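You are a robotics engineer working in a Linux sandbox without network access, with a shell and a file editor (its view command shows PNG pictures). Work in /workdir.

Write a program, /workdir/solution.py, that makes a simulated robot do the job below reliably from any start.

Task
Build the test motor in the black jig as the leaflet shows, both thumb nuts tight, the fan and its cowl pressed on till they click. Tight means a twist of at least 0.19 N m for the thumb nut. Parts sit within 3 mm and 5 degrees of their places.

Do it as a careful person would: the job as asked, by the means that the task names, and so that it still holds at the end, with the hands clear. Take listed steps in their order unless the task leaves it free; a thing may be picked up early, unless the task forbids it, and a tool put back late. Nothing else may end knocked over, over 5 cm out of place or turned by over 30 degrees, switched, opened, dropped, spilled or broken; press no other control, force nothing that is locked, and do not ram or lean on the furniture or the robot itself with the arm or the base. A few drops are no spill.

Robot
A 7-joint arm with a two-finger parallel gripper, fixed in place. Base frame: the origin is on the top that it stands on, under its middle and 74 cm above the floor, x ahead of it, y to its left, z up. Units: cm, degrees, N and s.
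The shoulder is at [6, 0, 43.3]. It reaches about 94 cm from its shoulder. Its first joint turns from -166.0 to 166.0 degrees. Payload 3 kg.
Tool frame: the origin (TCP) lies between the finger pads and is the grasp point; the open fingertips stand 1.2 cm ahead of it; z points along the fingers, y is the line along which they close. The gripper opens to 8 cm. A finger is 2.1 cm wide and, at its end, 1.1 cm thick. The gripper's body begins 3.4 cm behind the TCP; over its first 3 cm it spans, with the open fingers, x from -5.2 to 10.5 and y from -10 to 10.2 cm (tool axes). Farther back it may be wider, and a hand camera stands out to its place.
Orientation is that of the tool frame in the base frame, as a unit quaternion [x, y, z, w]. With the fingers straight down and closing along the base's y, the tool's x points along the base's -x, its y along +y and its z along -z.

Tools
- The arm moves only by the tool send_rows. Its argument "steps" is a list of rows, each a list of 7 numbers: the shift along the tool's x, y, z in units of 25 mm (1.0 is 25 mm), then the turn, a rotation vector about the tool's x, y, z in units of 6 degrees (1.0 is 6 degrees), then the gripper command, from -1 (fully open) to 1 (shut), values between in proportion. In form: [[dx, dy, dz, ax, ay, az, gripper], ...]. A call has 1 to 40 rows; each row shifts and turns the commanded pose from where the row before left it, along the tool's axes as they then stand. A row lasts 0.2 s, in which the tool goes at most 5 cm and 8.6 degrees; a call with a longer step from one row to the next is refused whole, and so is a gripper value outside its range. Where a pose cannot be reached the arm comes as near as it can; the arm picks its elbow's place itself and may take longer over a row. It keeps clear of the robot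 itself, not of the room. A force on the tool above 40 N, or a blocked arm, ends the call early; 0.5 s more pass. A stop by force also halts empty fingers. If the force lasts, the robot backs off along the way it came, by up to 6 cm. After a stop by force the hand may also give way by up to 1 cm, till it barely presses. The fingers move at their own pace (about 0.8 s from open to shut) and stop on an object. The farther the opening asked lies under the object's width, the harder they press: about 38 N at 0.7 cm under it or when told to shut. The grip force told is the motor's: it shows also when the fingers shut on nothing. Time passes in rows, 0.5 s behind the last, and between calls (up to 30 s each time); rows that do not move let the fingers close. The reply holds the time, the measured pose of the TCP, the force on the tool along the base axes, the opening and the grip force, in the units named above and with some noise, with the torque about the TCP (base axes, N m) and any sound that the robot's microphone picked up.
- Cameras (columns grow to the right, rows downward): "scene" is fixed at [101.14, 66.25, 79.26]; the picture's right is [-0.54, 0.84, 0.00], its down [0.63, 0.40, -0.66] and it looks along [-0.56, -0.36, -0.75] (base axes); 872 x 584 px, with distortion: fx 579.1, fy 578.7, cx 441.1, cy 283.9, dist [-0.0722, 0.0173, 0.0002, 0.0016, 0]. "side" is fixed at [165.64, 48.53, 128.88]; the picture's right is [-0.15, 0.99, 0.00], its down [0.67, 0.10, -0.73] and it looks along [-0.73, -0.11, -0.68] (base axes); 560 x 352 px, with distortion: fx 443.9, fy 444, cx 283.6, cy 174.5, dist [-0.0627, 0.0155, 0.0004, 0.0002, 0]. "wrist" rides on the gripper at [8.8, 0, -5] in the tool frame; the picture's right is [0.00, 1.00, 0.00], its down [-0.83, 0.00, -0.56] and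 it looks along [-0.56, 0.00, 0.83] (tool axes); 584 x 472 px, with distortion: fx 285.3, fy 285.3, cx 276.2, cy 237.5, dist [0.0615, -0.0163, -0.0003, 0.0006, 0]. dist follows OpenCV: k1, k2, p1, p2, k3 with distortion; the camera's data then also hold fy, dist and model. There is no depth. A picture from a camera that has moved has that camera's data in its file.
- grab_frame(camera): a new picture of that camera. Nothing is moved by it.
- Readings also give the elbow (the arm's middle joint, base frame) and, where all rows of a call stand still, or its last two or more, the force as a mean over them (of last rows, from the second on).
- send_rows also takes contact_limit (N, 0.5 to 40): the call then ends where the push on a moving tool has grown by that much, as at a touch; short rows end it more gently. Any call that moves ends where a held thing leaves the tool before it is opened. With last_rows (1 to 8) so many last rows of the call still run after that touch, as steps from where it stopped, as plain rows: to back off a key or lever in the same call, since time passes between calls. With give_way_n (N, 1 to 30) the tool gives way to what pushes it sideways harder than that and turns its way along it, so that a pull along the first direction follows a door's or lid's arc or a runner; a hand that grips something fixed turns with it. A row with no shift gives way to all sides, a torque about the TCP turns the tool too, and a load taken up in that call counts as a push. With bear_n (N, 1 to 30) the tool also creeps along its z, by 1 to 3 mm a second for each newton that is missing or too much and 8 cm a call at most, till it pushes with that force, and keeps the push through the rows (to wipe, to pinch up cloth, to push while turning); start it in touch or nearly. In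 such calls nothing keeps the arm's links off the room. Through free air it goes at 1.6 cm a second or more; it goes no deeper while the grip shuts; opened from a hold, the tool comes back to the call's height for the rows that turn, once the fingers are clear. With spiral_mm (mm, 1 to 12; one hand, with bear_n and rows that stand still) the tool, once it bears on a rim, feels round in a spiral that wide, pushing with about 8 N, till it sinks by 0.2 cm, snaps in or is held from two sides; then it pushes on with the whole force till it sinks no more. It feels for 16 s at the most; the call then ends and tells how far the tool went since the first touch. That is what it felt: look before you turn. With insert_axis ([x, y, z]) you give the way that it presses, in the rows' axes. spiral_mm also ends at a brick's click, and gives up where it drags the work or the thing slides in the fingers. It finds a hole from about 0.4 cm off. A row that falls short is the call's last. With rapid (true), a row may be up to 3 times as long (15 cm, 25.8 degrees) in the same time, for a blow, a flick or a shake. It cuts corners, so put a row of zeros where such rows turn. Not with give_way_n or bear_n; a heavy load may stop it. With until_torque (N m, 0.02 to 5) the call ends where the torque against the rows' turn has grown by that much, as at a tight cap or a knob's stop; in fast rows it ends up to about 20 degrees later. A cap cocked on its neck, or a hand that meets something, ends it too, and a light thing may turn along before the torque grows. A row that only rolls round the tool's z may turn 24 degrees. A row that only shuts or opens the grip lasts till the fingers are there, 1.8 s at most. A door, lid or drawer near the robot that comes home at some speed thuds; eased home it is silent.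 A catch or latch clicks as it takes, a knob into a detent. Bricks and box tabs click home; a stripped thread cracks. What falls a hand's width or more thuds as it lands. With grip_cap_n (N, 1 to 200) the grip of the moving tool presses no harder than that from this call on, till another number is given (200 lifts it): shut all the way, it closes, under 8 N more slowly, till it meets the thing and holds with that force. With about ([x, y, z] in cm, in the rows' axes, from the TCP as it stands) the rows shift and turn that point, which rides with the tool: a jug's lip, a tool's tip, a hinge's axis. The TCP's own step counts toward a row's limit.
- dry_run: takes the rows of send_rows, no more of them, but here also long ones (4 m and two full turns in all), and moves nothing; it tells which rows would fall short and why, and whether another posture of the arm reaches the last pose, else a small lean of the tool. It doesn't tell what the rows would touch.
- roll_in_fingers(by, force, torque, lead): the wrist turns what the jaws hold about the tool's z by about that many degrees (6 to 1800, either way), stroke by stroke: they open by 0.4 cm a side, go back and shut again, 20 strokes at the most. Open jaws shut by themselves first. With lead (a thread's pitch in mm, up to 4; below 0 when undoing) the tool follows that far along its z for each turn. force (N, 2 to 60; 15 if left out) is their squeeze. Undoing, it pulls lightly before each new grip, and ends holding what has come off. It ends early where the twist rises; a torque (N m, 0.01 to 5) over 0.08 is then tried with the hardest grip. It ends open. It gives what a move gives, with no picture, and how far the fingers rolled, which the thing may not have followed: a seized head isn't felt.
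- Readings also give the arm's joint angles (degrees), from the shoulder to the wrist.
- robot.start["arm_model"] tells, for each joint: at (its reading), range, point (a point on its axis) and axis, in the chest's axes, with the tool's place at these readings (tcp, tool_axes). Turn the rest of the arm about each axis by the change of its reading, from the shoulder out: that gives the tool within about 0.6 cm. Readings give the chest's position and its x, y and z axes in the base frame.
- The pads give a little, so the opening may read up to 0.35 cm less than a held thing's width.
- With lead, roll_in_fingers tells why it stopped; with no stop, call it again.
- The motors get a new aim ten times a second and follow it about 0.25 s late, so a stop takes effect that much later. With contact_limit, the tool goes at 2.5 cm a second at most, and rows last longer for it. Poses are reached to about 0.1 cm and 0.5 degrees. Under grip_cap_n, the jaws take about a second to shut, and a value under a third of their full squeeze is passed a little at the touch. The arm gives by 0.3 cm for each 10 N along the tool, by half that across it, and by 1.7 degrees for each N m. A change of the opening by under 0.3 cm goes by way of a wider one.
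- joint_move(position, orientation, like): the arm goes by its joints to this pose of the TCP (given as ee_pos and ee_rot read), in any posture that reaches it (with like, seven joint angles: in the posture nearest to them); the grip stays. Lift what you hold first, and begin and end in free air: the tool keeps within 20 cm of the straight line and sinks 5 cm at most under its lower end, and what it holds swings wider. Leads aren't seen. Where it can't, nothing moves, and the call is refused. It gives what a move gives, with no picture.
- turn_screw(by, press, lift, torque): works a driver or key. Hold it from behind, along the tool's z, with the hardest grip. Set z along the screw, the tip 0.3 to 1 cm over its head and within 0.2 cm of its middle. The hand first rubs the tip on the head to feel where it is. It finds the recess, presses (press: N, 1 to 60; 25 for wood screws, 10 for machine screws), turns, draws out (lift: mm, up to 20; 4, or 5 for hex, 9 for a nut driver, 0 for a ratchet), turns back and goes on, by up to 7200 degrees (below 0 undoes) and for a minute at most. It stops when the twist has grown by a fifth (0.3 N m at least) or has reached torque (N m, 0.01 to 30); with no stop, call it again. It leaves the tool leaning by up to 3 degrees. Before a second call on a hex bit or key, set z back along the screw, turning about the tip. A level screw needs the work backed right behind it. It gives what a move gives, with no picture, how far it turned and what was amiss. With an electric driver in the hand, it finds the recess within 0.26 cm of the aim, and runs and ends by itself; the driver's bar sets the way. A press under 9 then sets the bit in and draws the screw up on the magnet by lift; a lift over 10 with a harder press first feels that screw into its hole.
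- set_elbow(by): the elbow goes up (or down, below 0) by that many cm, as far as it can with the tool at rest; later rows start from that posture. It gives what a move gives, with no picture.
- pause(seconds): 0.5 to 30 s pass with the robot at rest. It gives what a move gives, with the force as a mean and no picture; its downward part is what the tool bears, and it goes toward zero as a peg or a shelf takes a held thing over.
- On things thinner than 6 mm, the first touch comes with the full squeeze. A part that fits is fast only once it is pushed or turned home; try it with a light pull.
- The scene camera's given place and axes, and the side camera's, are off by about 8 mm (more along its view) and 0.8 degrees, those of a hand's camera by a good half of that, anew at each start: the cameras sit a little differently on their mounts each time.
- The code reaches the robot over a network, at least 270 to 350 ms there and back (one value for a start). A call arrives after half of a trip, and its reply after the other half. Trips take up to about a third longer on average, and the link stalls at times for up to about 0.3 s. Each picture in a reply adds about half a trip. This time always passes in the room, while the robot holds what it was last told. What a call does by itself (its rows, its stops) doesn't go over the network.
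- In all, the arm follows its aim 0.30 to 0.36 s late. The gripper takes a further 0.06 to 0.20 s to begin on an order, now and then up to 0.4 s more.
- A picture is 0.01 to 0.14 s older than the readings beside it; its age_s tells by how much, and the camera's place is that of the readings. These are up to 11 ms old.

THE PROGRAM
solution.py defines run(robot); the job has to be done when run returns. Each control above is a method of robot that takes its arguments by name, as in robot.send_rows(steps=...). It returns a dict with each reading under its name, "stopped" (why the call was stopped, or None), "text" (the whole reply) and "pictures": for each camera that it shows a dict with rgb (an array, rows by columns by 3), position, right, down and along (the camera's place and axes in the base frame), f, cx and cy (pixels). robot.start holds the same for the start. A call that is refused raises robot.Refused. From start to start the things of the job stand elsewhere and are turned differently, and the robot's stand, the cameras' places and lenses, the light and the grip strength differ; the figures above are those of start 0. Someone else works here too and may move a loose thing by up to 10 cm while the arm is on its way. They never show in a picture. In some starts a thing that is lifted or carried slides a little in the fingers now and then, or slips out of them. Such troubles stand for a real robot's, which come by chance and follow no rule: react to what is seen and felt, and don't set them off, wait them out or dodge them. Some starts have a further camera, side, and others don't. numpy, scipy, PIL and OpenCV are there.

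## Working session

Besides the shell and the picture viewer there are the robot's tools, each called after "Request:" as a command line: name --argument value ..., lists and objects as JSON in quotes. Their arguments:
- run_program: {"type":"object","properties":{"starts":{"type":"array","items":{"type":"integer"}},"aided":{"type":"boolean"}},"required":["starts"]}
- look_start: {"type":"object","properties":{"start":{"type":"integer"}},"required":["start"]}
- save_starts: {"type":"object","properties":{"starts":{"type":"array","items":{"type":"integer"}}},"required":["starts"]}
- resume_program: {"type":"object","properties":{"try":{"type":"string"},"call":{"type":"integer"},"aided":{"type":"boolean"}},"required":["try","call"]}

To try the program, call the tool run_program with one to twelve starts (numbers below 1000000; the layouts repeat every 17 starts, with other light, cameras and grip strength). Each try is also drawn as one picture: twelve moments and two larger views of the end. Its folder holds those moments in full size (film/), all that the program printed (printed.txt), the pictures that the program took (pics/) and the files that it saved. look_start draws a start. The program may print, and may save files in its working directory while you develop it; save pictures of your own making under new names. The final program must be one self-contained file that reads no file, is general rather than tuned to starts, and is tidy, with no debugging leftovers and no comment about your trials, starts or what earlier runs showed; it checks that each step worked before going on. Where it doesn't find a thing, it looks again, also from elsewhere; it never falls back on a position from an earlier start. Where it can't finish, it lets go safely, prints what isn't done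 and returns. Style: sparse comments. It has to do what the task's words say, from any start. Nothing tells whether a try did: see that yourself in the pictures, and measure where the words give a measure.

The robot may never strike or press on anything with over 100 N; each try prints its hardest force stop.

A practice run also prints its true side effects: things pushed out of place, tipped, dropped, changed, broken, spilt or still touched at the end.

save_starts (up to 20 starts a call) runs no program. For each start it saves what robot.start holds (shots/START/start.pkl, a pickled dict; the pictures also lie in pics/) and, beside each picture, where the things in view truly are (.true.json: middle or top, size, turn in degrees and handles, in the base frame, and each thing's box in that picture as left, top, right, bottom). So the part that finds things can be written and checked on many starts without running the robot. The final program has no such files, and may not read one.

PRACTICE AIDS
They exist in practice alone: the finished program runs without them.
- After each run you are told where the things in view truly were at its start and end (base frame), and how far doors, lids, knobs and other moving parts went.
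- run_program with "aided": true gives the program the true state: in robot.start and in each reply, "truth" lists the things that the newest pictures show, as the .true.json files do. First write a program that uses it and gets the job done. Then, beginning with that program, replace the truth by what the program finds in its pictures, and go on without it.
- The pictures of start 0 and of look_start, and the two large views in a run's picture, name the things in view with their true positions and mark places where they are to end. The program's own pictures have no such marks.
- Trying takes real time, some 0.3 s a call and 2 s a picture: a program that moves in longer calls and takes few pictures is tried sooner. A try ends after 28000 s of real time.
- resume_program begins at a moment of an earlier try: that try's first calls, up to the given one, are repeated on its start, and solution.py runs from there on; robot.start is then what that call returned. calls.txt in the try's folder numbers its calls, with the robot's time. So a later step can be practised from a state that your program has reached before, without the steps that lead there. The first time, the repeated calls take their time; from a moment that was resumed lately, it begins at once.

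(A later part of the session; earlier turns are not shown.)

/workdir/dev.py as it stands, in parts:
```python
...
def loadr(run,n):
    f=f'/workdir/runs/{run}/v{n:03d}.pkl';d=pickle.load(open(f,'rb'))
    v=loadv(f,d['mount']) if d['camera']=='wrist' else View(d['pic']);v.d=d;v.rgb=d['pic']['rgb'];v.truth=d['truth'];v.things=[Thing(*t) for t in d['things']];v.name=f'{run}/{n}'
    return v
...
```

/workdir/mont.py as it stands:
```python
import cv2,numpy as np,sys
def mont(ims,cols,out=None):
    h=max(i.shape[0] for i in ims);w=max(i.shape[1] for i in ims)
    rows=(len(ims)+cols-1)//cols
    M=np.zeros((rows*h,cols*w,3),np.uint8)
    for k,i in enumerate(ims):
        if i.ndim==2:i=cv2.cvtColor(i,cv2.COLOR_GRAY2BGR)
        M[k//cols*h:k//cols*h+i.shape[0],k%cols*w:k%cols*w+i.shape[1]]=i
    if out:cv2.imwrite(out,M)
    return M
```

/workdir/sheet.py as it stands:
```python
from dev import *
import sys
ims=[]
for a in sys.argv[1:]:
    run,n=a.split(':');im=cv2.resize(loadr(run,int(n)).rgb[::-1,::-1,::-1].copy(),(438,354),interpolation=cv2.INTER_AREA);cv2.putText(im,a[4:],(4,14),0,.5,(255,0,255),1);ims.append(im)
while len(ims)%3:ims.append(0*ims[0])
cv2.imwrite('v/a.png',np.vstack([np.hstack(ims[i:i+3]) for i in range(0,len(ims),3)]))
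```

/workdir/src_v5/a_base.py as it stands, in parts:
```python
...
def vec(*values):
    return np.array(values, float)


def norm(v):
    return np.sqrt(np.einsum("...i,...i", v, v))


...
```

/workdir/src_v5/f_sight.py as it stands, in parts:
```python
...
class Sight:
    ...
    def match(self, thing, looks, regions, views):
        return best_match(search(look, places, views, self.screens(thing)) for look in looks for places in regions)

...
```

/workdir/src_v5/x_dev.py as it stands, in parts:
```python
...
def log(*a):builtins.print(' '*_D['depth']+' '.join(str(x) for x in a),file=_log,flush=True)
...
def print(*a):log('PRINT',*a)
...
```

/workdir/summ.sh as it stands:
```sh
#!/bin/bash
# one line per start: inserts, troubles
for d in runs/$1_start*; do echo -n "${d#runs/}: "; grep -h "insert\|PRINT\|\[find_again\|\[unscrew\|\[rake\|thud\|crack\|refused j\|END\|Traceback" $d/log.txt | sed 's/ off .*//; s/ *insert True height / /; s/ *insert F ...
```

Request:
run_program --starts '[94,107,113,114,116,117,118,120,122]' --aided true

```text
start 94: the program ran to its end; ended at 1221 s after 416 calls; force stops 0; side effects: none; picture: runs/034_start94/film.png
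truly, at the start (base frame, cm): front end shield middle [78.9, -10.2, 4.7], turned 92.0 degrees; ball bearing middle [88.4, 1.5, 0.6], turned 45.0 degrees; wound stator middle [64.7, -8.9, 2.5], turned 151.0 degrees; motor rotor middle [66.3, -18.1, 5.7], turned -164.0 degrees; ball bearing middle [37.7, -6.7, 0.6], turned -99.0 degrees; housing ring middle [89.5, -12.9, 3.1], turned -18.0 degrees; rear end shield middle [53.5, -16.6, 0.8], turned -11.0 degrees; thumb nut middle [20.7, -17.9, 1.5], turned 159.0 degrees; thumb nut middle [56.7, 3.9, 1.5], turned 120.0 degrees; cooling fan middle [41.6, -14.2, 1.0], turned 179.0 degrees; fan cowl middle [44.5, 5.8, 1.5], turned 4.0 degrees; leaflet middle [68.5, -41.9, 13.3], turned 175.0 degrees
truly, at the end (base frame, cm): front end shield middle [50.0, -4.0, 7.7], turned 179.0 degrees; ball bearing middle [50.0, -4.0, 4.4], turned 6.0 degrees; wound stator middle [50.1, -4.0, 6.5], turned -159.0 degrees; motor rotor middle [50.0, -3.9, 7.3], turned -154.0 degrees; ball bearing middle [50.0, -3.9, 9.8], turned -79.0 degrees; housing ring middle [50.1, -3.9, 7.1], turned -128.0 degrees; rear end shield middle [50.0, -3.9, 10.7], turned -1.0 degrees; thumb nut middle [54.6, -4.0, 12.7], turned 166.0 degrees; thumb nut middle [45.4, -4.0, 12.7], turned -135.0 degrees; cooling fan middle [50.0, -3.9, 12.6], turned -170.0 degrees; fan cowl middle [50.0, -3.9, 12.7], turned 124.0 degrees; leaflet middle [68.5, -41.9, 13.3], turned 175.0 degrees

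start 107: the program ran to its end; ended at 1509 s after 519 calls; force stops 0; side effects: none; picture: runs/034_start107/film.png
truly, at the start (base frame, cm): front end shield middle [54.2, 25.4, 4.7], turned 11.0 degrees; ball bearing middle [50.6, 60.1, 0.6], turned -15.0 degrees; wound stator middle [63.0, 39.1, 2.5], turned -169.0 degrees; motor rotor middle [51.0, 12.8, 5.7], turned -92.0 degrees; ball bearing middle [34.7, 18.9, 0.6], turned -72.0 degrees; housing ring middle [56.6, 53.6, 3.1], turned -76.0 degrees; rear end shield middle [34.7, 41.9, 0.8], turned 32.0 degrees; thumb nut middle [15.5, 15.5, 1.5], turned -78.0 degrees; thumb nut middle [20.9, 29.9, 1.5], turned -161.0 degrees; cooling fan middle [5.6, 15.1, 1.0], turned 9.0 degrees; fan cowl middle [24.2, 7.7, 1.5], turned 17.0 degrees
truly, at the end (base frame, cm): front end shield middle [38.1, 32.5, 7.7], turned 45.0 degrees; ball bearing middle [38.1, 32.6, 4.4], turned -29.0 degrees; wound stator middle [38.1, 32.6, 6.5], turned 157.0 degrees; motor rotor middle [38.1, 32.6, 7.3], turned -97.0 degrees; ball bearing middle [38.1, 32.6, 9.8], turned -77.0 degrees; housing ring middle [38.1, 32.6, 7.1], turned -71.0 degrees; rear end shield middle [38.1, 32.6, 10.7], turned -135.0 degrees; thumb nut middle [41.4, 35.8, 12.7], turned -106.0 degrees; thumb nut middle [34.9, 29.3, 12.7], turned 100.0 degrees; cooling fan middle [38.1, 32.6, 12.6], turned -125.0 degrees; fan cowl middle [38.1, 32.6, 12.7], turned 81.0 degrees

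start 113: the program ran to its end; ended at 1342 s after 465 calls; force stops 0; side effects: none; picture: runs/034_start113/film.png
truly, at the start (base frame, cm): front end shield middle [43.2, -49.4, 4.7], turned -27.0 degrees; ball bearing middle [46.2, -40.8, 0.6], turned -136.0 degrees; wound stator middle [70.3, -48.9, 2.5], turned 20.0 degrees; motor rotor middle [28.6, -16.1, 5.7], turned -158.0 degrees; ball bearing middle [66.5, -36.2, 0.6], turned -51.0 degrees; housing ring middle [62.5, -22.4, 3.1], turned -16.0 degrees; rear end shield middle [26.4, -6.1, 0.8], turned 28.0 degrees; thumb nut middle [39.2, -3.7, 1.5], turned -28.0 degrees; thumb nut middle [25.4, -26.9, 1.5], turned -92.0 degrees; cooling fan middle [10.9, 11.9, 1.0], turned 130.0 degrees; fan cowl middle [24.3, 10.7, 1.5], turned 58.0 degrees
truly, at the end (base frame, cm): front end shield middle [39.6, -16.9, 7.7], turned -45.0 degrees; ball bearing middle [39.7, -16.9, 9.8], turned -121.0 degrees; wound stator middle [39.7, -17.0, 6.5], turned -115.0 degrees; motor rotor middle [39.7, -16.9, 7.3], turned -153.0 degrees; ball bearing middle [39.7, -16.9, 4.4], turned 153.0 degrees; housing ring middle [39.6, -17.0, 7.1], turned -19.0 degrees; rear end shield middle [39.7, -16.9, 10.7], turned -45.0 degrees; thumb nut middle [42.9, -20.2, 12.7], turned -126.0 degrees; thumb nut middle [36.4, -13.7, 12.7], turned 137.0 degrees; cooling fan middle [39.7, -16.9, 12.6], turned -143.0 degrees; fan cowl middle [39.7, -16.9, 12.7], turned -27.0 degrees

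start 114: the program ran to its end; ended at 1071 s after 412 calls; force stops 0; side effects: none; picture: runs/034_start114/film.png
truly, at the start (base frame, cm): front end shield middle [50.6, 15.4, 4.7], turned 2.0 degrees; ball bearing middle [85.9, 13.3, 0.6], turned 65.0 degrees; wound stator middle [52.5, 37.5, 2.5], turned 165.0 degrees; motor rotor middle [55.9, 5.8, 5.7], turned 81.0 degrees; ball bearing middle [63.6, 34.6, 0.6], turned -23.0 degrees; housing ring middle [75.0, 18.7, 3.1], turned 130.0 degrees; rear end shield middle [33.8, 27.2, 0.8], turned -116.0 degrees; thumb nut middle [70.2, 31.4, 1.5], turned 51.0 degrees; thumb nut middle [39.6, 37.2, 1.5], turned -119.0 degrees; cooling fan middle [9.0, 18.2, 1.0], turned 5.0 degrees; fan cowl middle [35.8, 2.5, 1.5], turned -177.0 degrees
truly, at the end (base frame, cm): front end shield middle [50.0, 26.0, 7.7], turned 0.0 degrees; ball bearing middle [50.0, 26.0, 4.4], turned -135.0 degrees; wound stator middle [50.0, 26.0, 6.5], turned 79.0 degrees; motor rotor middle [50.0, 26.0, 7.3], turned 111.0 degrees; ball bearing middle [50.0, 26.0, 9.8], turned -44.0 degrees; housing ring middle [49.9, 26.0, 7.1], turned 130.0 degrees; rear end shield middle [50.0, 26.0, 10.7], turned 0.0 degrees; thumb nut middle [85.2, 39.9, 1.1], turned 122.0 degrees; thumb nut middle [45.4, 26.0, 12.7], turned 138.0 degrees; cooling fan middle [4.0, 26.6, 1.0], turned 8.0 degrees; fan cowl middle [35.8, 2.5, 1.5], turned -177.0 degrees

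start 116: the program ran to its end; ended at 1780 s after 611 calls; force stops 0; side effects: none; picture: runs/034_start116/film.png
truly, at the start (base frame, cm): front end shield middle [73.8, 15.3, 4.7], turned -60.0 degrees; ball bearing middle [60.5, 37.6, 0.6], turned -63.0 degrees; wound stator middle [83.9, 19.6, 2.5], turned -65.0 degrees; motor rotor middle [32.5, 35.3, 5.7], turned -165.0 degrees; ball bearing middle [55.5, 18.5, 0.6], turned 138.0 degrees; housing ring middle [61.2, 4.8, 3.1], turned 59.0 degrees; rear end shield middle [18.9, 30.2, 0.8], turned -28.0 degrees; thumb nut middle [35.3, 20.1, 1.5], turned 166.0 degrees; thumb nut middle [47.9, 13.8, 1.5], turned 57.0 degrees; cooling fan middle [12.3, 17.0, 1.0], turned 171.0 degrees; fan cowl middle [50.1, 5.6, 1.5], turned 114.0 degrees; leaflet middle [60.0, -13.1, 13.3], turned -177.0 degrees
truly, at the end (base frame, cm): front end shield middle [52.4, 17.4, 2.2], turned 3.0 degrees; ball bearing middle [51.9, 19.7, 2.6], turned 169.0 degrees; wound stator middle [51.8, 17.5, 2.7], turned 176.0 degrees; motor rotor middle [51.7, 16.8, 2.5], turned 177.0 degrees; ball bearing middle [51.3, 11.4, 2.1], turned 177.0 degrees; housing ring middle [51.7, 17.4, 2.7], turned 177.0 degrees; rear end shield middle [50.0, 26.0, 3.8], turned 0.0 degrees; thumb nut middle [35.3, 20.1, 1.5], turned 166.0 degrees; thumb nut middle [47.1, 13.8, 1.5], turned 66.0 degrees; cooling fan middle [20.2, 15.6, 1.0], turned 171.0 degrees; fan cowl middle [50.1, 5.6, 1.5], turned 114.0 degrees; leaflet middle [60.0, -13.1, 13.3], turned -177.0 degrees

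start 117: the program ran to its end; ended at 1120 s after 378 calls; force stops 0; side effects: none; picture: runs/034_start117/film.png
truly, at the start (base frame, cm): front end shield middle [30.2, 46.6, 4.7], turned 86.0 degrees; ball bearing middle [34.7, 11.0, 0.6], turned 113.0 degrees; wound stator middle [21.1, 39.4, 2.5], turned 100.0 degrees; motor rotor middle [23.1, 29.4, 5.7], turned 141.0 degrees; ball bearing middle [24.4, 23.2, 0.6], turned -169.0 degrees; housing ring middle [39.0, 17.0, 3.1], turned 39.0 degrees; rear end shield middle [65.7, 48.6, 0.8], turned -69.0 degrees; thumb nut middle [39.2, 40.5, 1.5], turned 4.0 degrees; thumb nut middle [55.6, 59.5, 1.5], turned -130.0 degrees; cooling fan middle [49.0, 58.1, 1.0], turned -126.0 degrees; fan cowl middle [39.8, 62.6, 1.5], turned 107.0 degrees; leaflet middle [2.0, 49.7, 13.3], turned 46.0 degrees; magnifying glass middle [32.5, 75.0, 0.9], turned 30.0 degrees
truly, at the end (base frame, cm): front end shield middle [39.6, 31.1, 7.7], turned 45.0 degrees; ball bearing middle [39.6, 31.1, 4.4], turned -28.0 degrees; wound stator middle [39.6, 31.1, 6.5], turned 17.0 degrees; motor rotor middle [39.7, 31.1, 7.3], turned 126.0 degrees; ball bearing middle [39.6, 31.1, 9.8], turned -140.0 degrees; housing ring middle [39.6, 31.1, 7.1], turned 56.0 degrees; rear end shield middle [39.6, 31.1, 10.7], turned -135.0 degrees; thumb nut middle [36.3, 27.8, 12.7], turned 40.0 degrees; thumb nut middle [42.9, 34.3, 12.7], turned 170.0 degrees; cooling fan middle [39.7, 31.1, 12.6], turned -140.0 degrees; fan cowl middle [39.6, 31.1, 12.7], turned 93.0 degrees; leaflet middle [2.0, 49.7, 13.3], turned 46.0 degrees; magnifying glass middle [32.5, 75.0, 0.9], turned 30.0 degrees

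start 118: the program ran to its end; ended at 1057 s after 359 calls; force stops 0; side effects: none; picture: runs/034_start118/film.png
truly, at the start (base frame, cm): front end shield middle [56.4, -56.2, 4.7], turned 146.0 degrees; ball bearing middle [46.6, -57.8, 0.6], turned 82.0 degrees; wound stator middle [36.1, -68.8, 2.5], turned 155.0 degrees; motor rotor middle [13.8, -31.4, 5.7], turned -27.0 degrees; ball bearing middle [47.4, -50.4, 0.6], turned -21.0 degrees; housing ring middle [45.6, -40.4, 3.1], turned 127.0 degrees; rear end shield middle [2.6, -21.8, 0.8], turned 177.0 degrees; thumb nut middle [20.5, -28.9, 1.5], turned 26.0 degrees; thumb nut middle [35.3, -27.6, 1.5], turned 15.0 degrees; cooling fan middle [27.8, -22.1, 1.0], turned 86.0 degrees; fan cowl middle [22.7, -49.0, 1.5], turned 160.0 degrees; leaflet middle [15.4, -77.3, 13.3], turned 135.0 degrees; magnifying glass middle [-11.3, -45.3, 0.9], turned 120.0 degrees
truly, at the end (base frame, cm): front end shield middle [32.5, -38.2, 7.7], turned 134.0 degrees; ball bearing middle [32.5, -38.2, 4.4], turned 99.0 degrees; wound stator middle [32.5, -38.2, 6.5], turned 130.0 degrees; motor rotor middle [32.5, -38.2, 7.3], turned -11.0 degrees; ball bearing middle [32.5, -38.2, 9.8], turned -105.0 degrees; housing ring middle [32.5, -38.3, 7.1], turned 133.0 degrees; rear end shield middle [32.5, -38.2, 10.7], turned 134.0 degrees; thumb nut middle [29.3, -34.9, 12.7], turned -9.0 degrees; thumb nut middle [35.8, -41.5, 12.7], turned 83.0 degrees; cooling fan middle [32.5, -38.2, 12.6], turned 92.0 degrees; fan cowl middle [32.5, -38.2, 12.7], turned 155.0 degrees; leaflet middle [15.4, -77.3, 13.3], turned 135.0 degrees; magnifying glass middle [-11.3, -45.3, 0.9], turned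 120.0 degrees

start 120: the program ran to its end; ended at 1199 s after 448 calls; force stops 0; side effects: none; picture: runs/034_start120/film.png
truly, at the start (base frame, cm): front end shield middle [44.8, 24.9, 4.7], turned 11.0 degrees; ball bearing middle [77.1, 9.7, 0.6], turned 117.0 degrees; wound stator middle [83.5, 28.5, 2.5], turned -19.0 degrees; motor rotor middle [33.3, 7.4, 5.7], turned -26.0 degrees; ball bearing middle [66.2, 28.1, 0.6], turned 92.0 degrees; housing ring middle [86.1, 12.8, 3.1], turned 167.0 degrees; rear end shield middle [62.3, 5.6, 0.8], turned 12.0 degrees; thumb nut middle [23.0, 6.8, 1.5], turned 12.0 degrees; thumb nut middle [34.4, 13.5, 1.5], turned 173.0 degrees; cooling fan middle [17.0, 0.6, 1.0], turned -121.0 degrees; fan cowl middle [29.5, 26.4, 1.5], turned -95.0 degrees
truly, at the end (base frame, cm): front end shield middle [50.0, 16.0, 7.7], turned -1.0 degrees; ball bearing middle [50.1, 16.0, 9.8], turned 157.0 degrees; wound stator middle [50.1, 16.0, 6.5], turned 162.0 degrees; motor rotor middle [50.1, 16.0, 7.3], turned -26.0 degrees; ball bearing middle [50.1, 16.0, 4.4], turned 97.0 degrees; housing ring middle [50.2, 15.9, 7.1], turned 95.0 degrees; rear end shield middle [50.1, 15.9, 10.7], turned -1.0 degrees; thumb nut middle [54.6, 16.0, 12.7], turned -66.0 degrees; thumb nut middle [45.4, 16.0, 12.7], turned 101.0 degrees; cooling fan middle [50.1, 16.0, 12.6], turned -40.0 degrees; fan cowl middle [50.1, 15.9, 12.7], turned -144.0 degrees

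start 122: the program ran to its end; ended at 1194 s after 411 calls; force stops 0; side effects: none; picture: runs/034_start122/film.png
truly, at the start (base frame, cm): front end shield middle [28.5, -2.7, 4.7], turned -79.0 degrees; ball bearing middle [37.5, -10.5, 0.6], turned 140.0 degrees; wound stator middle [41.9, -4.5, 2.5], turned 180.0 degrees; motor rotor middle [59.6, -11.0, 5.7], turned 75.0 degrees; ball bearing middle [59.6, 25.5, 0.6], turned -4.0 degrees; housing ring middle [45.3, 18.2, 3.1], turned -171.0 degrees; rear end shield middle [74.6, 24.5, 0.8], turned -178.0 degrees; thumb nut middle [90.1, 2.6, 1.5], turned -109.0 degrees; thumb nut middle [50.6, -3.5, 1.5], turned 158.0 degrees; cooling fan middle [72.3, 13.7, 1.0], turned 147.0 degrees; fan cowl middle [69.7, 5.5, 1.5], turned 1.0 degrees
truly, at the end (base frame, cm): front end shield middle [50.0, 4.0, 7.7], turned -1.0 degrees; ball bearing middle [50.0, 4.0, 4.4], turned -71.0 degrees; wound stator middle [50.0, 4.0, 6.5], turned 140.0 degrees; motor rotor middle [50.0, 4.0, 7.3], turned 95.0 degrees; ball bearing middle [49.9, 4.0, 9.8], turned -73.0 degrees; housing ring middle [49.9, 4.0, 7.1], turned 169.0 degrees; rear end shield middle [49.9, 4.0, 10.7], turned 179.0 degrees; thumb nut middle [54.6, 4.0, 12.7], turned 49.0 degrees; thumb nut middle [45.4, 4.0, 12.7], turned 76.0 degrees; cooling fan middle [50.0, 4.0, 12.6], turned 147.0 degrees; fan cowl middle [49.9, 4.0, 12.7], turned -10.0 degrees
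```

```bash
cd /workdir; ./summ.sh 034 700
```

```text
034_start107:  [rake] #80 fan; ?106 rear shield; ?143 fan; 0.02; 0.38; 0.09; 0.07; 0.00; 0.05; -0.03; 0.69; 0.59; F1.18; 0.06; -0.15;END 519 calls;

034_start113:  [rake] #61 fan; ?110 fan; -0.03; 0.30; 0.27; 0.02; -0.05; F0.49; -0.15; the part slipped out of the fingers.;?317 rear shield; 0.01; 0.50; 0.60; 0.08; 0.12;END 465 calls;

034_start114:  [rake] #38 fan; the part slipped out of the fingers.;?51 rear shield; [rake] #56 fan; ?102 fan; F0.37; 0.21; 0.40; F0.36; 0.21; 0.11; -0.03; -0.14; ?309 rear shield; F1.96; 0.01; 0.65; the part slipped out of the fingers.;?399 nut; the hand cannot get at the nut.; the hand cannot get at the nut.; the hand cannot get at the nut.; the hand cannot get at the nut.; the hand cannot get at the nut.;PRINT Not done: nut, fan, cowl (the hand cannot get at the nut).;END 412 calls;

034_start116:  [rake] #38 fan; ?67 fan; -0.00; 0.31; -0.10; -0.09; -0.03; the part slipped out of the fingers.;?236 housing; the part slipped out of the fingers.;?259 housing; -0.01; F1.63; the rear shield slid in the fingers.; -0.30; the rear shield does not sit in its place.;?376 rear shield; -0.39; the rear shield does not sit in its place.;?425 rear shield; the rear shield was not found.;?480 rear shield; the rear shield was not found.;?518 rear shield; the rear shield was not found.;?569 rear shield;PRINT Not done: rear shield, nut, nut, fan, cowl (the rear shield was not found).;END 611 calls;

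034_start117:  the front shield slid in the fingers.; 0.00; 0.43; 0.05; 0.15; -0.15; -0.03; -0.14; 0.68; 0.57; -0.00; 0.01;END 378 calls;

034_start118:  0.04; 0.38; 0.10; 0.03; 0.08; 0.02; 0.01; 0.68; 0.54; -0.14; 0.03;END 359 calls;

034_start120:  0.02; F0.54; 0.32; 0.05; -0.00; 0.01; 0.05; F0.59; -0.07; 0.59; 0.57; 0.22; -0.02;END 448 calls;

034_start122:  0.16; 0.29; 0.20; 0.02; 0.06; 0.05; F1.06; 0.08; 0.62; 0.58; 0.13; -0.00;END 411 calls;

034_start94:  0.01; 0.21; -0.01; 0.15; -0.11; -0.12; F0.94; -0.05; 0.57; 0.59; F1.18; -0.01; 0.14;END 416 calls;
```

View /workdir/runs/034_start116/film.png

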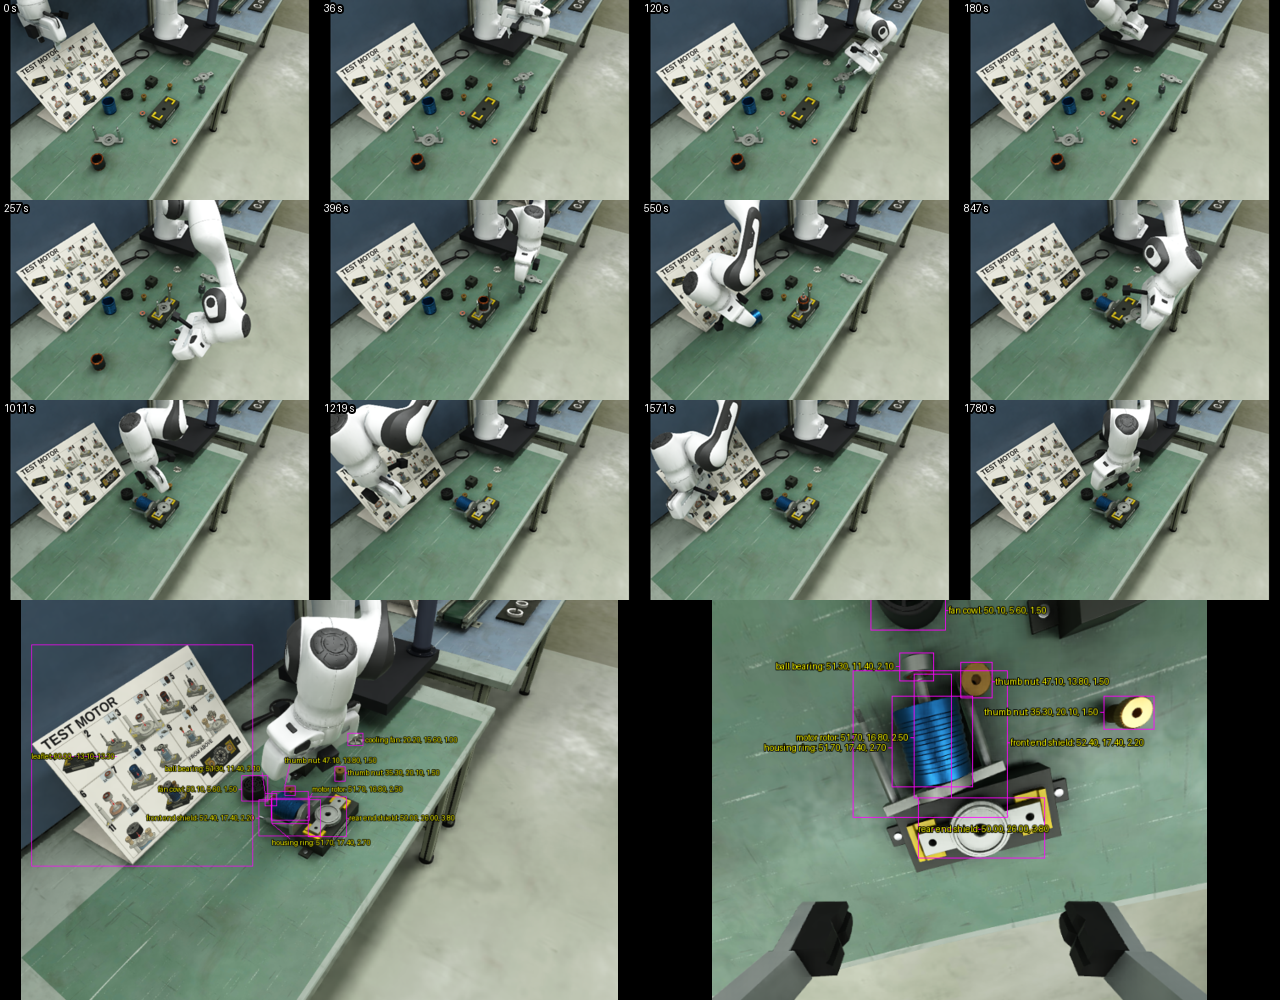

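```bash
cd /workdir; sed -n '/\[mount\] #.* rear shield/,$p' runs/034_start116/log.txt | head -24 | cut -c1-260; grep -n "calibrate" runs/034_start94/log.txt
```

```text
[mount] #330 rear shield  932s real
 in_hand v89 sup 0.52 change(tool) [-0.02  0.12 -0.05] [0.  0.  0.1] w 5.65 est yaw -0 tilt 0 true-est [ 0.02 -0.12 -0.07] foot [14.0, 15.6] tilt 0 yaw -180.0
 #338 726s send_rows 4 [50.03 25.89 13.69] F [-0.6  0.6 -0.3] w 5.64 stopped in row 7: 
 #339 728s send_rows 7 [50.07 25.84 13.08] F [ 0.6  1.3 -0.4] w 5.64 stopped in row 6: 
 insert False height 1.63 off [ 0.04 -0.04]
 in_hand v90 sup 0.50 change(tool) [0.35 0.   0.01] [ 0.2 12.  -2.2] w 5.64 est yaw 2 tilt 12 true-est [ 0.22 -0.11 -0.1 ] foot [12.7, 16.7] tilt 12 yaw -178.0
 !! mount Failed the rear shield slid in the fingers
PRINT Trying again: the rear shield slid in the fingers.
[set_down] #342  972s real
 in_hand v91 sup 0.46 change(tool) [ 0.   -0.    0.01] [-0.   0.   0.1] w 5.64 est yaw 2 tilt 12 true-est [ 0.23 -0.11 -0.09] foot [12.6, 16.7] tilt 13 yaw -178.0
 plan_set_down [65.93 11.93  0.  ] yaw -0.4 tilt 0.0 lean 12 gap 2.17
 in_hand v92 sup 0.55 change(tool) [-0.29 -0.05  0.99] [-0.5 19.9 -4. ] w 5.61 est yaw 4 tilt 20 true-est [-0.49 -0.07  0.86] foot [-0.3, 5.6] tilt 23 yaw -178.0
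 #348 751s send_rows 3 [64.86 11.91  4.84] F [ 2.  -0.1  0.4] w 5.61 stopped in row 3: 
[fetch] #350 rear shield   1017s real
 [pick] #350 rear shield [65.93 11.93  0.  ] yaw -0.4 tilt 0.0 any False
  recognise v93 rear shield merit 0.57 moved [-1.74  0.89] true-est [ 0.11 -0.02  0.  ] foot [0.0, 1.6] tilt 0 yaw -178.0
  recognise v94 rear shield merit 0.43 moved [0.07 0.08] true-est [ 0.04 -0.1   0.  ] foot [0.0, 1.6] tilt 0 yaw -178.0
  take (0, 1.6, 5.7) (0, 0, 0, 1.5) gap 2.40
 pick True w 5.65 lean 0
[mount] #360 rear shield  1036s real
 in_hand v95 sup 0.50 change(tool) [0.02 0.12 0.03] [-0. -0. -0.] w 5.65 est yaw -0 tilt 0 true-est [ 0.06 -0.12 -0.09] foot [13.9, 15.6] tilt 0 yaw -180.0
 insert True height -0.30 off [-0.03 -0.05]
[inspect] #369 rear shield  1063s real
 v96 fit sup 0.91 [0. 0. 0.] tilt 0.0 -
2: calibrate [49.97 -3.97  0.  ] yaw -179.9 tilt 0.0 mount [ 8.81  0.33 -5.37] views 16
```

```bash
cd /workdir; export OMP_NUM_THREADS=1 OPENBLAS_NUM_THREADS=1; sed -n '336,348p' runs/034_start116/calls.txt; python3 sheet.py 034_start116:89 034_start116:90 034_start116:91 034_start116:92 034_start116:93 034_start116:95; cat > t63.py <<'E'
from dev import *
for n in (89,90,91,92):
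    v=loadr('034_start116',n);print(n,v.d['pose'][:3,3],v.d['joints'],[(t['name'][:6],t['centre'],t.get('tilt')) for t in v.truth if t['name'] in('front end shield','housing ring','rear end shield')])
E
python3 t63.py
```

```text
336 723.0 s send_rows
337 724.2 s joint_move
338 726.5 s send_rows
339 728.5 s send_rows
340 730.6 s send_rows
341 731.9 s joint_move
342 732.2 s grab_frame
343 735.8 s grab_frame
344 741.0 s joint_move
345 742.9 s joint_move
346 743.3 s grab_frame
347 748.7 s joint_move
348 750.7 s send_rows
89 [50.055 26.003 15.62 ] [ 31.7  23.9  -1.  134.1   1.   22.   30. ] [('front ', [50.1, 26.0, 7.7], 0), ('housin', [50.1, 25.9, 7.1], 0), ('rear e', [50.1, 26.0, 14.8], 0)]
90 [50.03  25.884 15.567] [ 31.6  23.8  -1.  134.3   0.9  21.9  30.1] [('front ', [50.0, 26.3, 9.7], 4), ('housin', [50.1, 26.2, 9.1], 4), ('rear e', [50.1, 25.9, 14.7], 12)]
91 [50.03  25.884 15.567] [ 31.6  23.8  -1.  134.3   0.9  21.9  30.1] [('front ', [50.1, 26.2, 9.4], 5), ('housin', [50.2, 26.0, 8.8], 5), ('rear e', [50.1, 25.9, 14.7], 13)]
92 [65.917 11.803  3.596] [ 14.7  51.2  -3.4 113.   -2.1   4.1  17.2] [('front ', [53.4, 16.4, 2.0], 102), ('housin', [53.3, 16.3, 2.7], 90), ('rear e', [66.2, 11.8, 2.7], 23)]
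```

View /workdir/v/a.png

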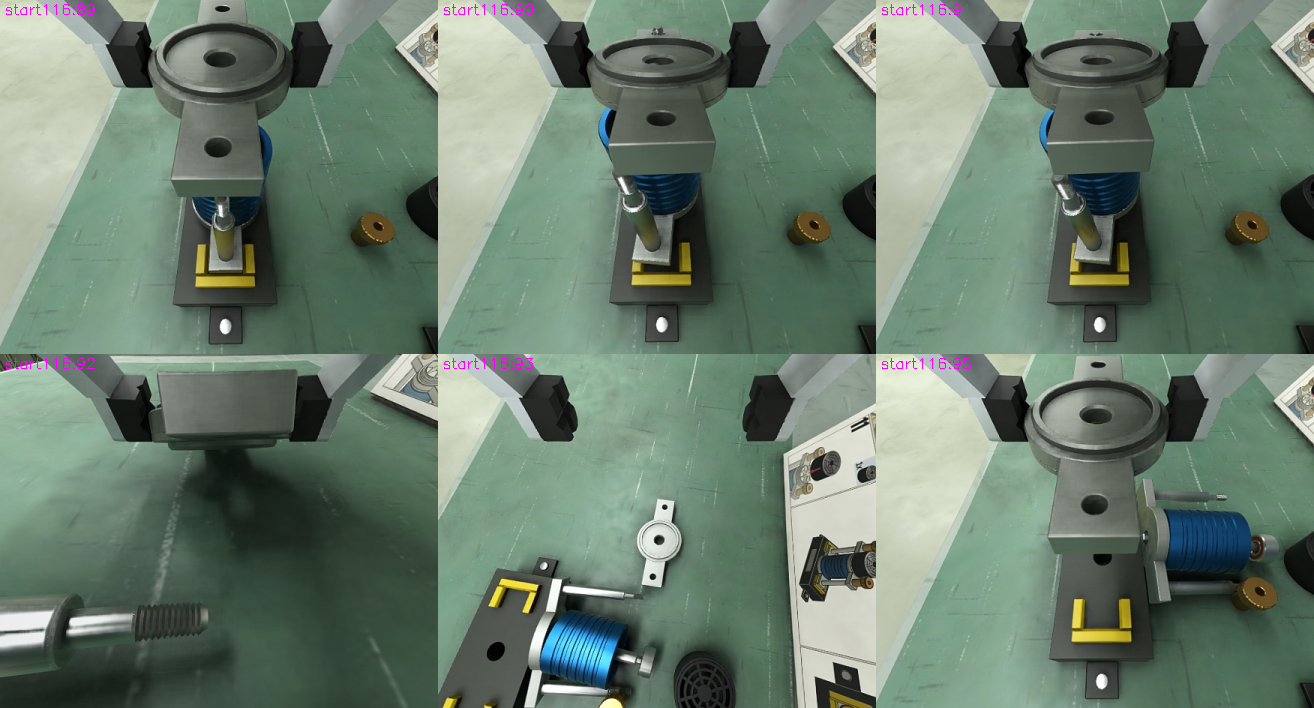

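```bash
cd /workdir; export OMP_NUM_THREADS=1 OPENBLAS_NUM_THREADS=1; cat > t64.py <<'E'
from dev import *
import re,sys
out=[]
for d in sorted(glob.glob('runs/02[689]_*')+glob.glob('runs/03[04]_*')):
    run=os.path.basename(d);L=open(d+'/log.txt').read().split('\n')
    for a,b in zip(L,L[1:]):
        m=re.match(r'\s*\[mount\] #\d+ ([a-z ]+?)  ',a);k=re.match(r'\s*in_hand v(\d+) sup (\S+) change\(tool\) \[(.*?)\] \[(.*?)\].*true-est \[(.*?)\].* tilt (\d+) yaw',b)
        if not(m and k):continue
        x=pickle.load(open(f'{d}/v{int(k[1]):03d}.pkl','rb'));R=x['pose'][:3,:3]
        ch,rot,e=(np.array(k[i].split(),float) for i in(3,4,5))
        B=[t[1] for t in x['things'] if t[0]=='jig'][0];F=[t[1] for t in x['things'] if t[0]=='front shield'][0]
        T=[t for t in x['truth'] if t['name']=='front end shield']
        out.append(dict(run=run,n=int(k[1]),kind=m[1],ch=ch,rot=rot,e=e@R,tilt=int(k[6]),R=R,base=None if F is None or not T else (vec(*T[0]['centre'])-F[:3,3])[:2],bench=None if F is None or not T else (vec(*T[0]['centre'])-B[:3,3])[:2]))
pickle.dump(out,open('ih.pkl','wb'))
for kind in dict.fromkeys(o['kind'] for o in out):
    O=[o for o in out if o['kind']==kind and abs(o['rot'][1])<.5 and o['tilt']<3 and norm(o['ch'])<.3 and o['R'][2,2]<-.9]
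    C=np.array([o['ch'] for o in O]);E=np.array([o['e'] for o in O]);rms=lambda a:np.sqrt((a**2).mean(0))
    print(kind.ljust(13),len(O),'change',rms(C),'err new',rms(E),'mean',E.mean(0),'err old',rms(E+C),'half',rms(E+C/2)[:2])
for key in('base','bench'):
  for pre in('02','030','034'):
    A=np.array([o[key] for o in out if o['kind']=='rotor' and o['run'].startswith(pre) and o[key] is not None]);print(key,pre,len(A),np.sqrt((A**2).mean(0)))
E
python3 t64.py
```

```text
front shield  30 change [0.049 0.048 0.075] err new [0.096 0.06  0.059] mean [-0.045 -0.021  0.003] err old [0.099 0.048 0.075] half [0.095 0.049]
bearing       18 change [0.052 0.04  0.047] err new [0.12  0.055 0.06 ] mean [-0.033 -0.02   0.011] err old [0.137 0.037 0.059] half [0.126 0.042]
stator        28 change [0.043 0.044 0.066] err new [0.151 0.048 0.088] mean [-0.135 -0.015 -0.071] err old [0.149 0.035 0.06 ] half [0.149 0.036]
rotor         23 change [0.037 0.039 0.078] err new [0.07  0.05  0.074] mean [-0.032 -0.017 -0.043] err old [0.08  0.035 0.11 ] half [0.073 0.039]
housing       29 change [0.04  0.043 0.049] err new [0.099 0.061 0.054] mean [-0.038 -0.011 -0.012] err old [0.095 0.039 0.044] half [0.095 0.046]
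rear shield   29 change [0.022 0.06  0.05 ] err new [0.095 0.07  0.055] mean [-0.048 -0.027 -0.002] err old [0.098 0.034 0.063] half [0.096 0.046]
nut           41 change [0.033 0.043 0.056] err new [0.098 0.062 0.052] mean [ 0.009 -0.017  0.003] err old [0.092 0.038 0.06 ] half [0.094 0.047]
fan           17 change [0.024 0.045 0.043] err new [0.1   0.048 0.045] mean [-0.025  0.004  0.019] err old [0.093 0.029 0.048] half [0.096 0.033]
cowl          24 change [0.026 0.054 0.051] err new [0.102 0.07  0.064] mean [-0.024 -0.011  0.013] err old [0.11  0.039 0.061] half [0.105 0.05 ]
base 02 20 [0.054 0.047]
base 030 6 [0.082 0.051]
base 034 9 [0.085 0.025]
bench 02 20 [0.071 0.064]
bench 030 6 [0.055 0.067]
bench 034 9 [0.091 0.052]
```

```bash
cd /workdir; export OMP_NUM_THREADS=1 OPENBLAS_NUM_THREADS=1; cat > t65.py <<'E'
from dev import *
out=pickle.load(open('ih.pkl','rb'));res=[]
for run in dict.fromkeys(o['run'] for o in out):
    O=[o for o in out if o['run']==run and abs(o['rot'][1])<.5 and o['tilt']<3 and norm(o['ch'])<.3 and o['R'][2,2]<-.9 and o['kind']!='stator']
    if len(O)<4:continue
    E=np.array([o['e'] for o in O]);C=np.array([o['ch'] for o in O]);r=[o for o in out if o['run']==run and o['kind']=='rotor'][0]
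    print(run[:12].ljust(13),len(O),'x',E[:,0].mean().round(2),E[:,0].std().round(2),'z',E[:,2].mean().round(2),'chy',C[:,1].mean().round(2),C[:,1].std().round(2),'base',r['base'].round(2),'bench',r['bench'].round(2))
E
python3 t65.py
```

```text
026_start34   4 x -0.14 0.06 z -0.1 chy 0.02 0.02 base [0.03 0.07] bench [-0.07  0.1 ]
026_start45   4 x -0.17 0.08 z 0.02 chy 0.02 0.04 base [0.06 0.04] bench [ 0.12 -0.05]
026_start50   4 x 0.0 0.06 z -0.01 chy -0.01 0.02 base [-0.02 -0.03] bench [-0.04  0.06]
029_start69   10 x -0.1 0.08 z -0.02 chy 0.08 0.02 base [-0.07 -0.1 ] bench [-0.02 -0.09]
029_start70   9 x -0.02 0.09 z -0.01 chy 0.04 0.01 base [ 0.04 -0.06] bench [0.09 0.  ]
029_start72   8 x 0.09 0.08 z 0.03 chy -0.01 0.01 base [0.08 0.03] bench [0.11 0.03]
029_start73   6 x -0.13 0.08 z -0.03 chy 0.01 0.01 base [ 0.06 -0.02] bench [0.01 0.07]
029_start79   8 x -0.04 0.06 z -0.03 chy -0.02 0.01 base [0.02 0.01] bench [ 0.09 -0.06]
029_start80   9 x -0.03 0.04 z -0.03 chy -0.01 0.01 base [0.03 0.05] bench [-0.02  0.06]
029_start82   9 x -0.02 0.08 z 0.02 chy -0.03 0.01 base [ 0.06 -0.05] bench [ 0.14 -0.  ]
030_start100  9 x -0.04 0.07 z -0.0 chy 0.02 0.01 base [-0.07  0.06] bench [0.01 0.1 ]
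030_start85   7 x -0.17 0.04 z -0.01 chy 0.05 0.01 base [-0.01  0.01] bench [-0.02  0.07]
030_start87   6 x 0.13 0.1 z -0.02 chy 0.07 0.01 base [ 0.05 -0.03] bench [ 0.09 -0.07]
030_start90   8 x -0.07 0.04 z 0.01 chy 0.02 0.01 base [-0.05  0.01] bench [0.   0.07]
030_start91   7 x 0.07 0.07 z 0.08 chy -0.08 0.02 base [0.13 0.1 ] bench [0.06 0.04]
030_start93   7 x -0.02 0.08 z -0.0 chy 0.08 0.02 base [ 0.12 -0.03] bench [ 0.08 -0.01]
034_start107  8 x -0.01 0.07 z 0.02 chy -0.04 0.01 base [ 0.02 -0.02] bench [0.02 0.07]
034_start113  8 x -0.01 0.06 z -0.0 chy -0.0 0.01 base [-0.03  0.04] bench [-0.02  0.06]
034_start114  5 x -0.11 0.06 z 0.04 chy 0.02 0.01 base [ 0.05 -0.01] bench [ 0.12 -0.  ]
034_start116  7 x -0.02 0.03 z 0.03 chy 0.09 0.02 base [ 0.05 -0.  ] bench [ 0.08 -0.03]
034_start117  9 x -0.04 0.06 z -0.01 chy -0.03 0.01 base [0.07 0.01] bench [0.1  0.02]
034_start118  9 x 0.08 0.05 z 0.03 chy 0.03 0.01 base [-0.05  0.  ] bench [-0.03 -0.05]
034_start120  8 x -0.04 0.07 z 0.01 chy 0.08 0.02 base [-0.17 -0.05] bench [-0.11 -0.09]
034_start122  9 x 0.05 0.03 z -0.0 chy -0.02 0.01 base [ 0.11 -0.02] bench [0.1  0.02]
034_start94   9 x -0.08 0.05 z -0.02 chy 0.03 0.01 base [0.09 0.02] bench [0.13 0.07]
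```

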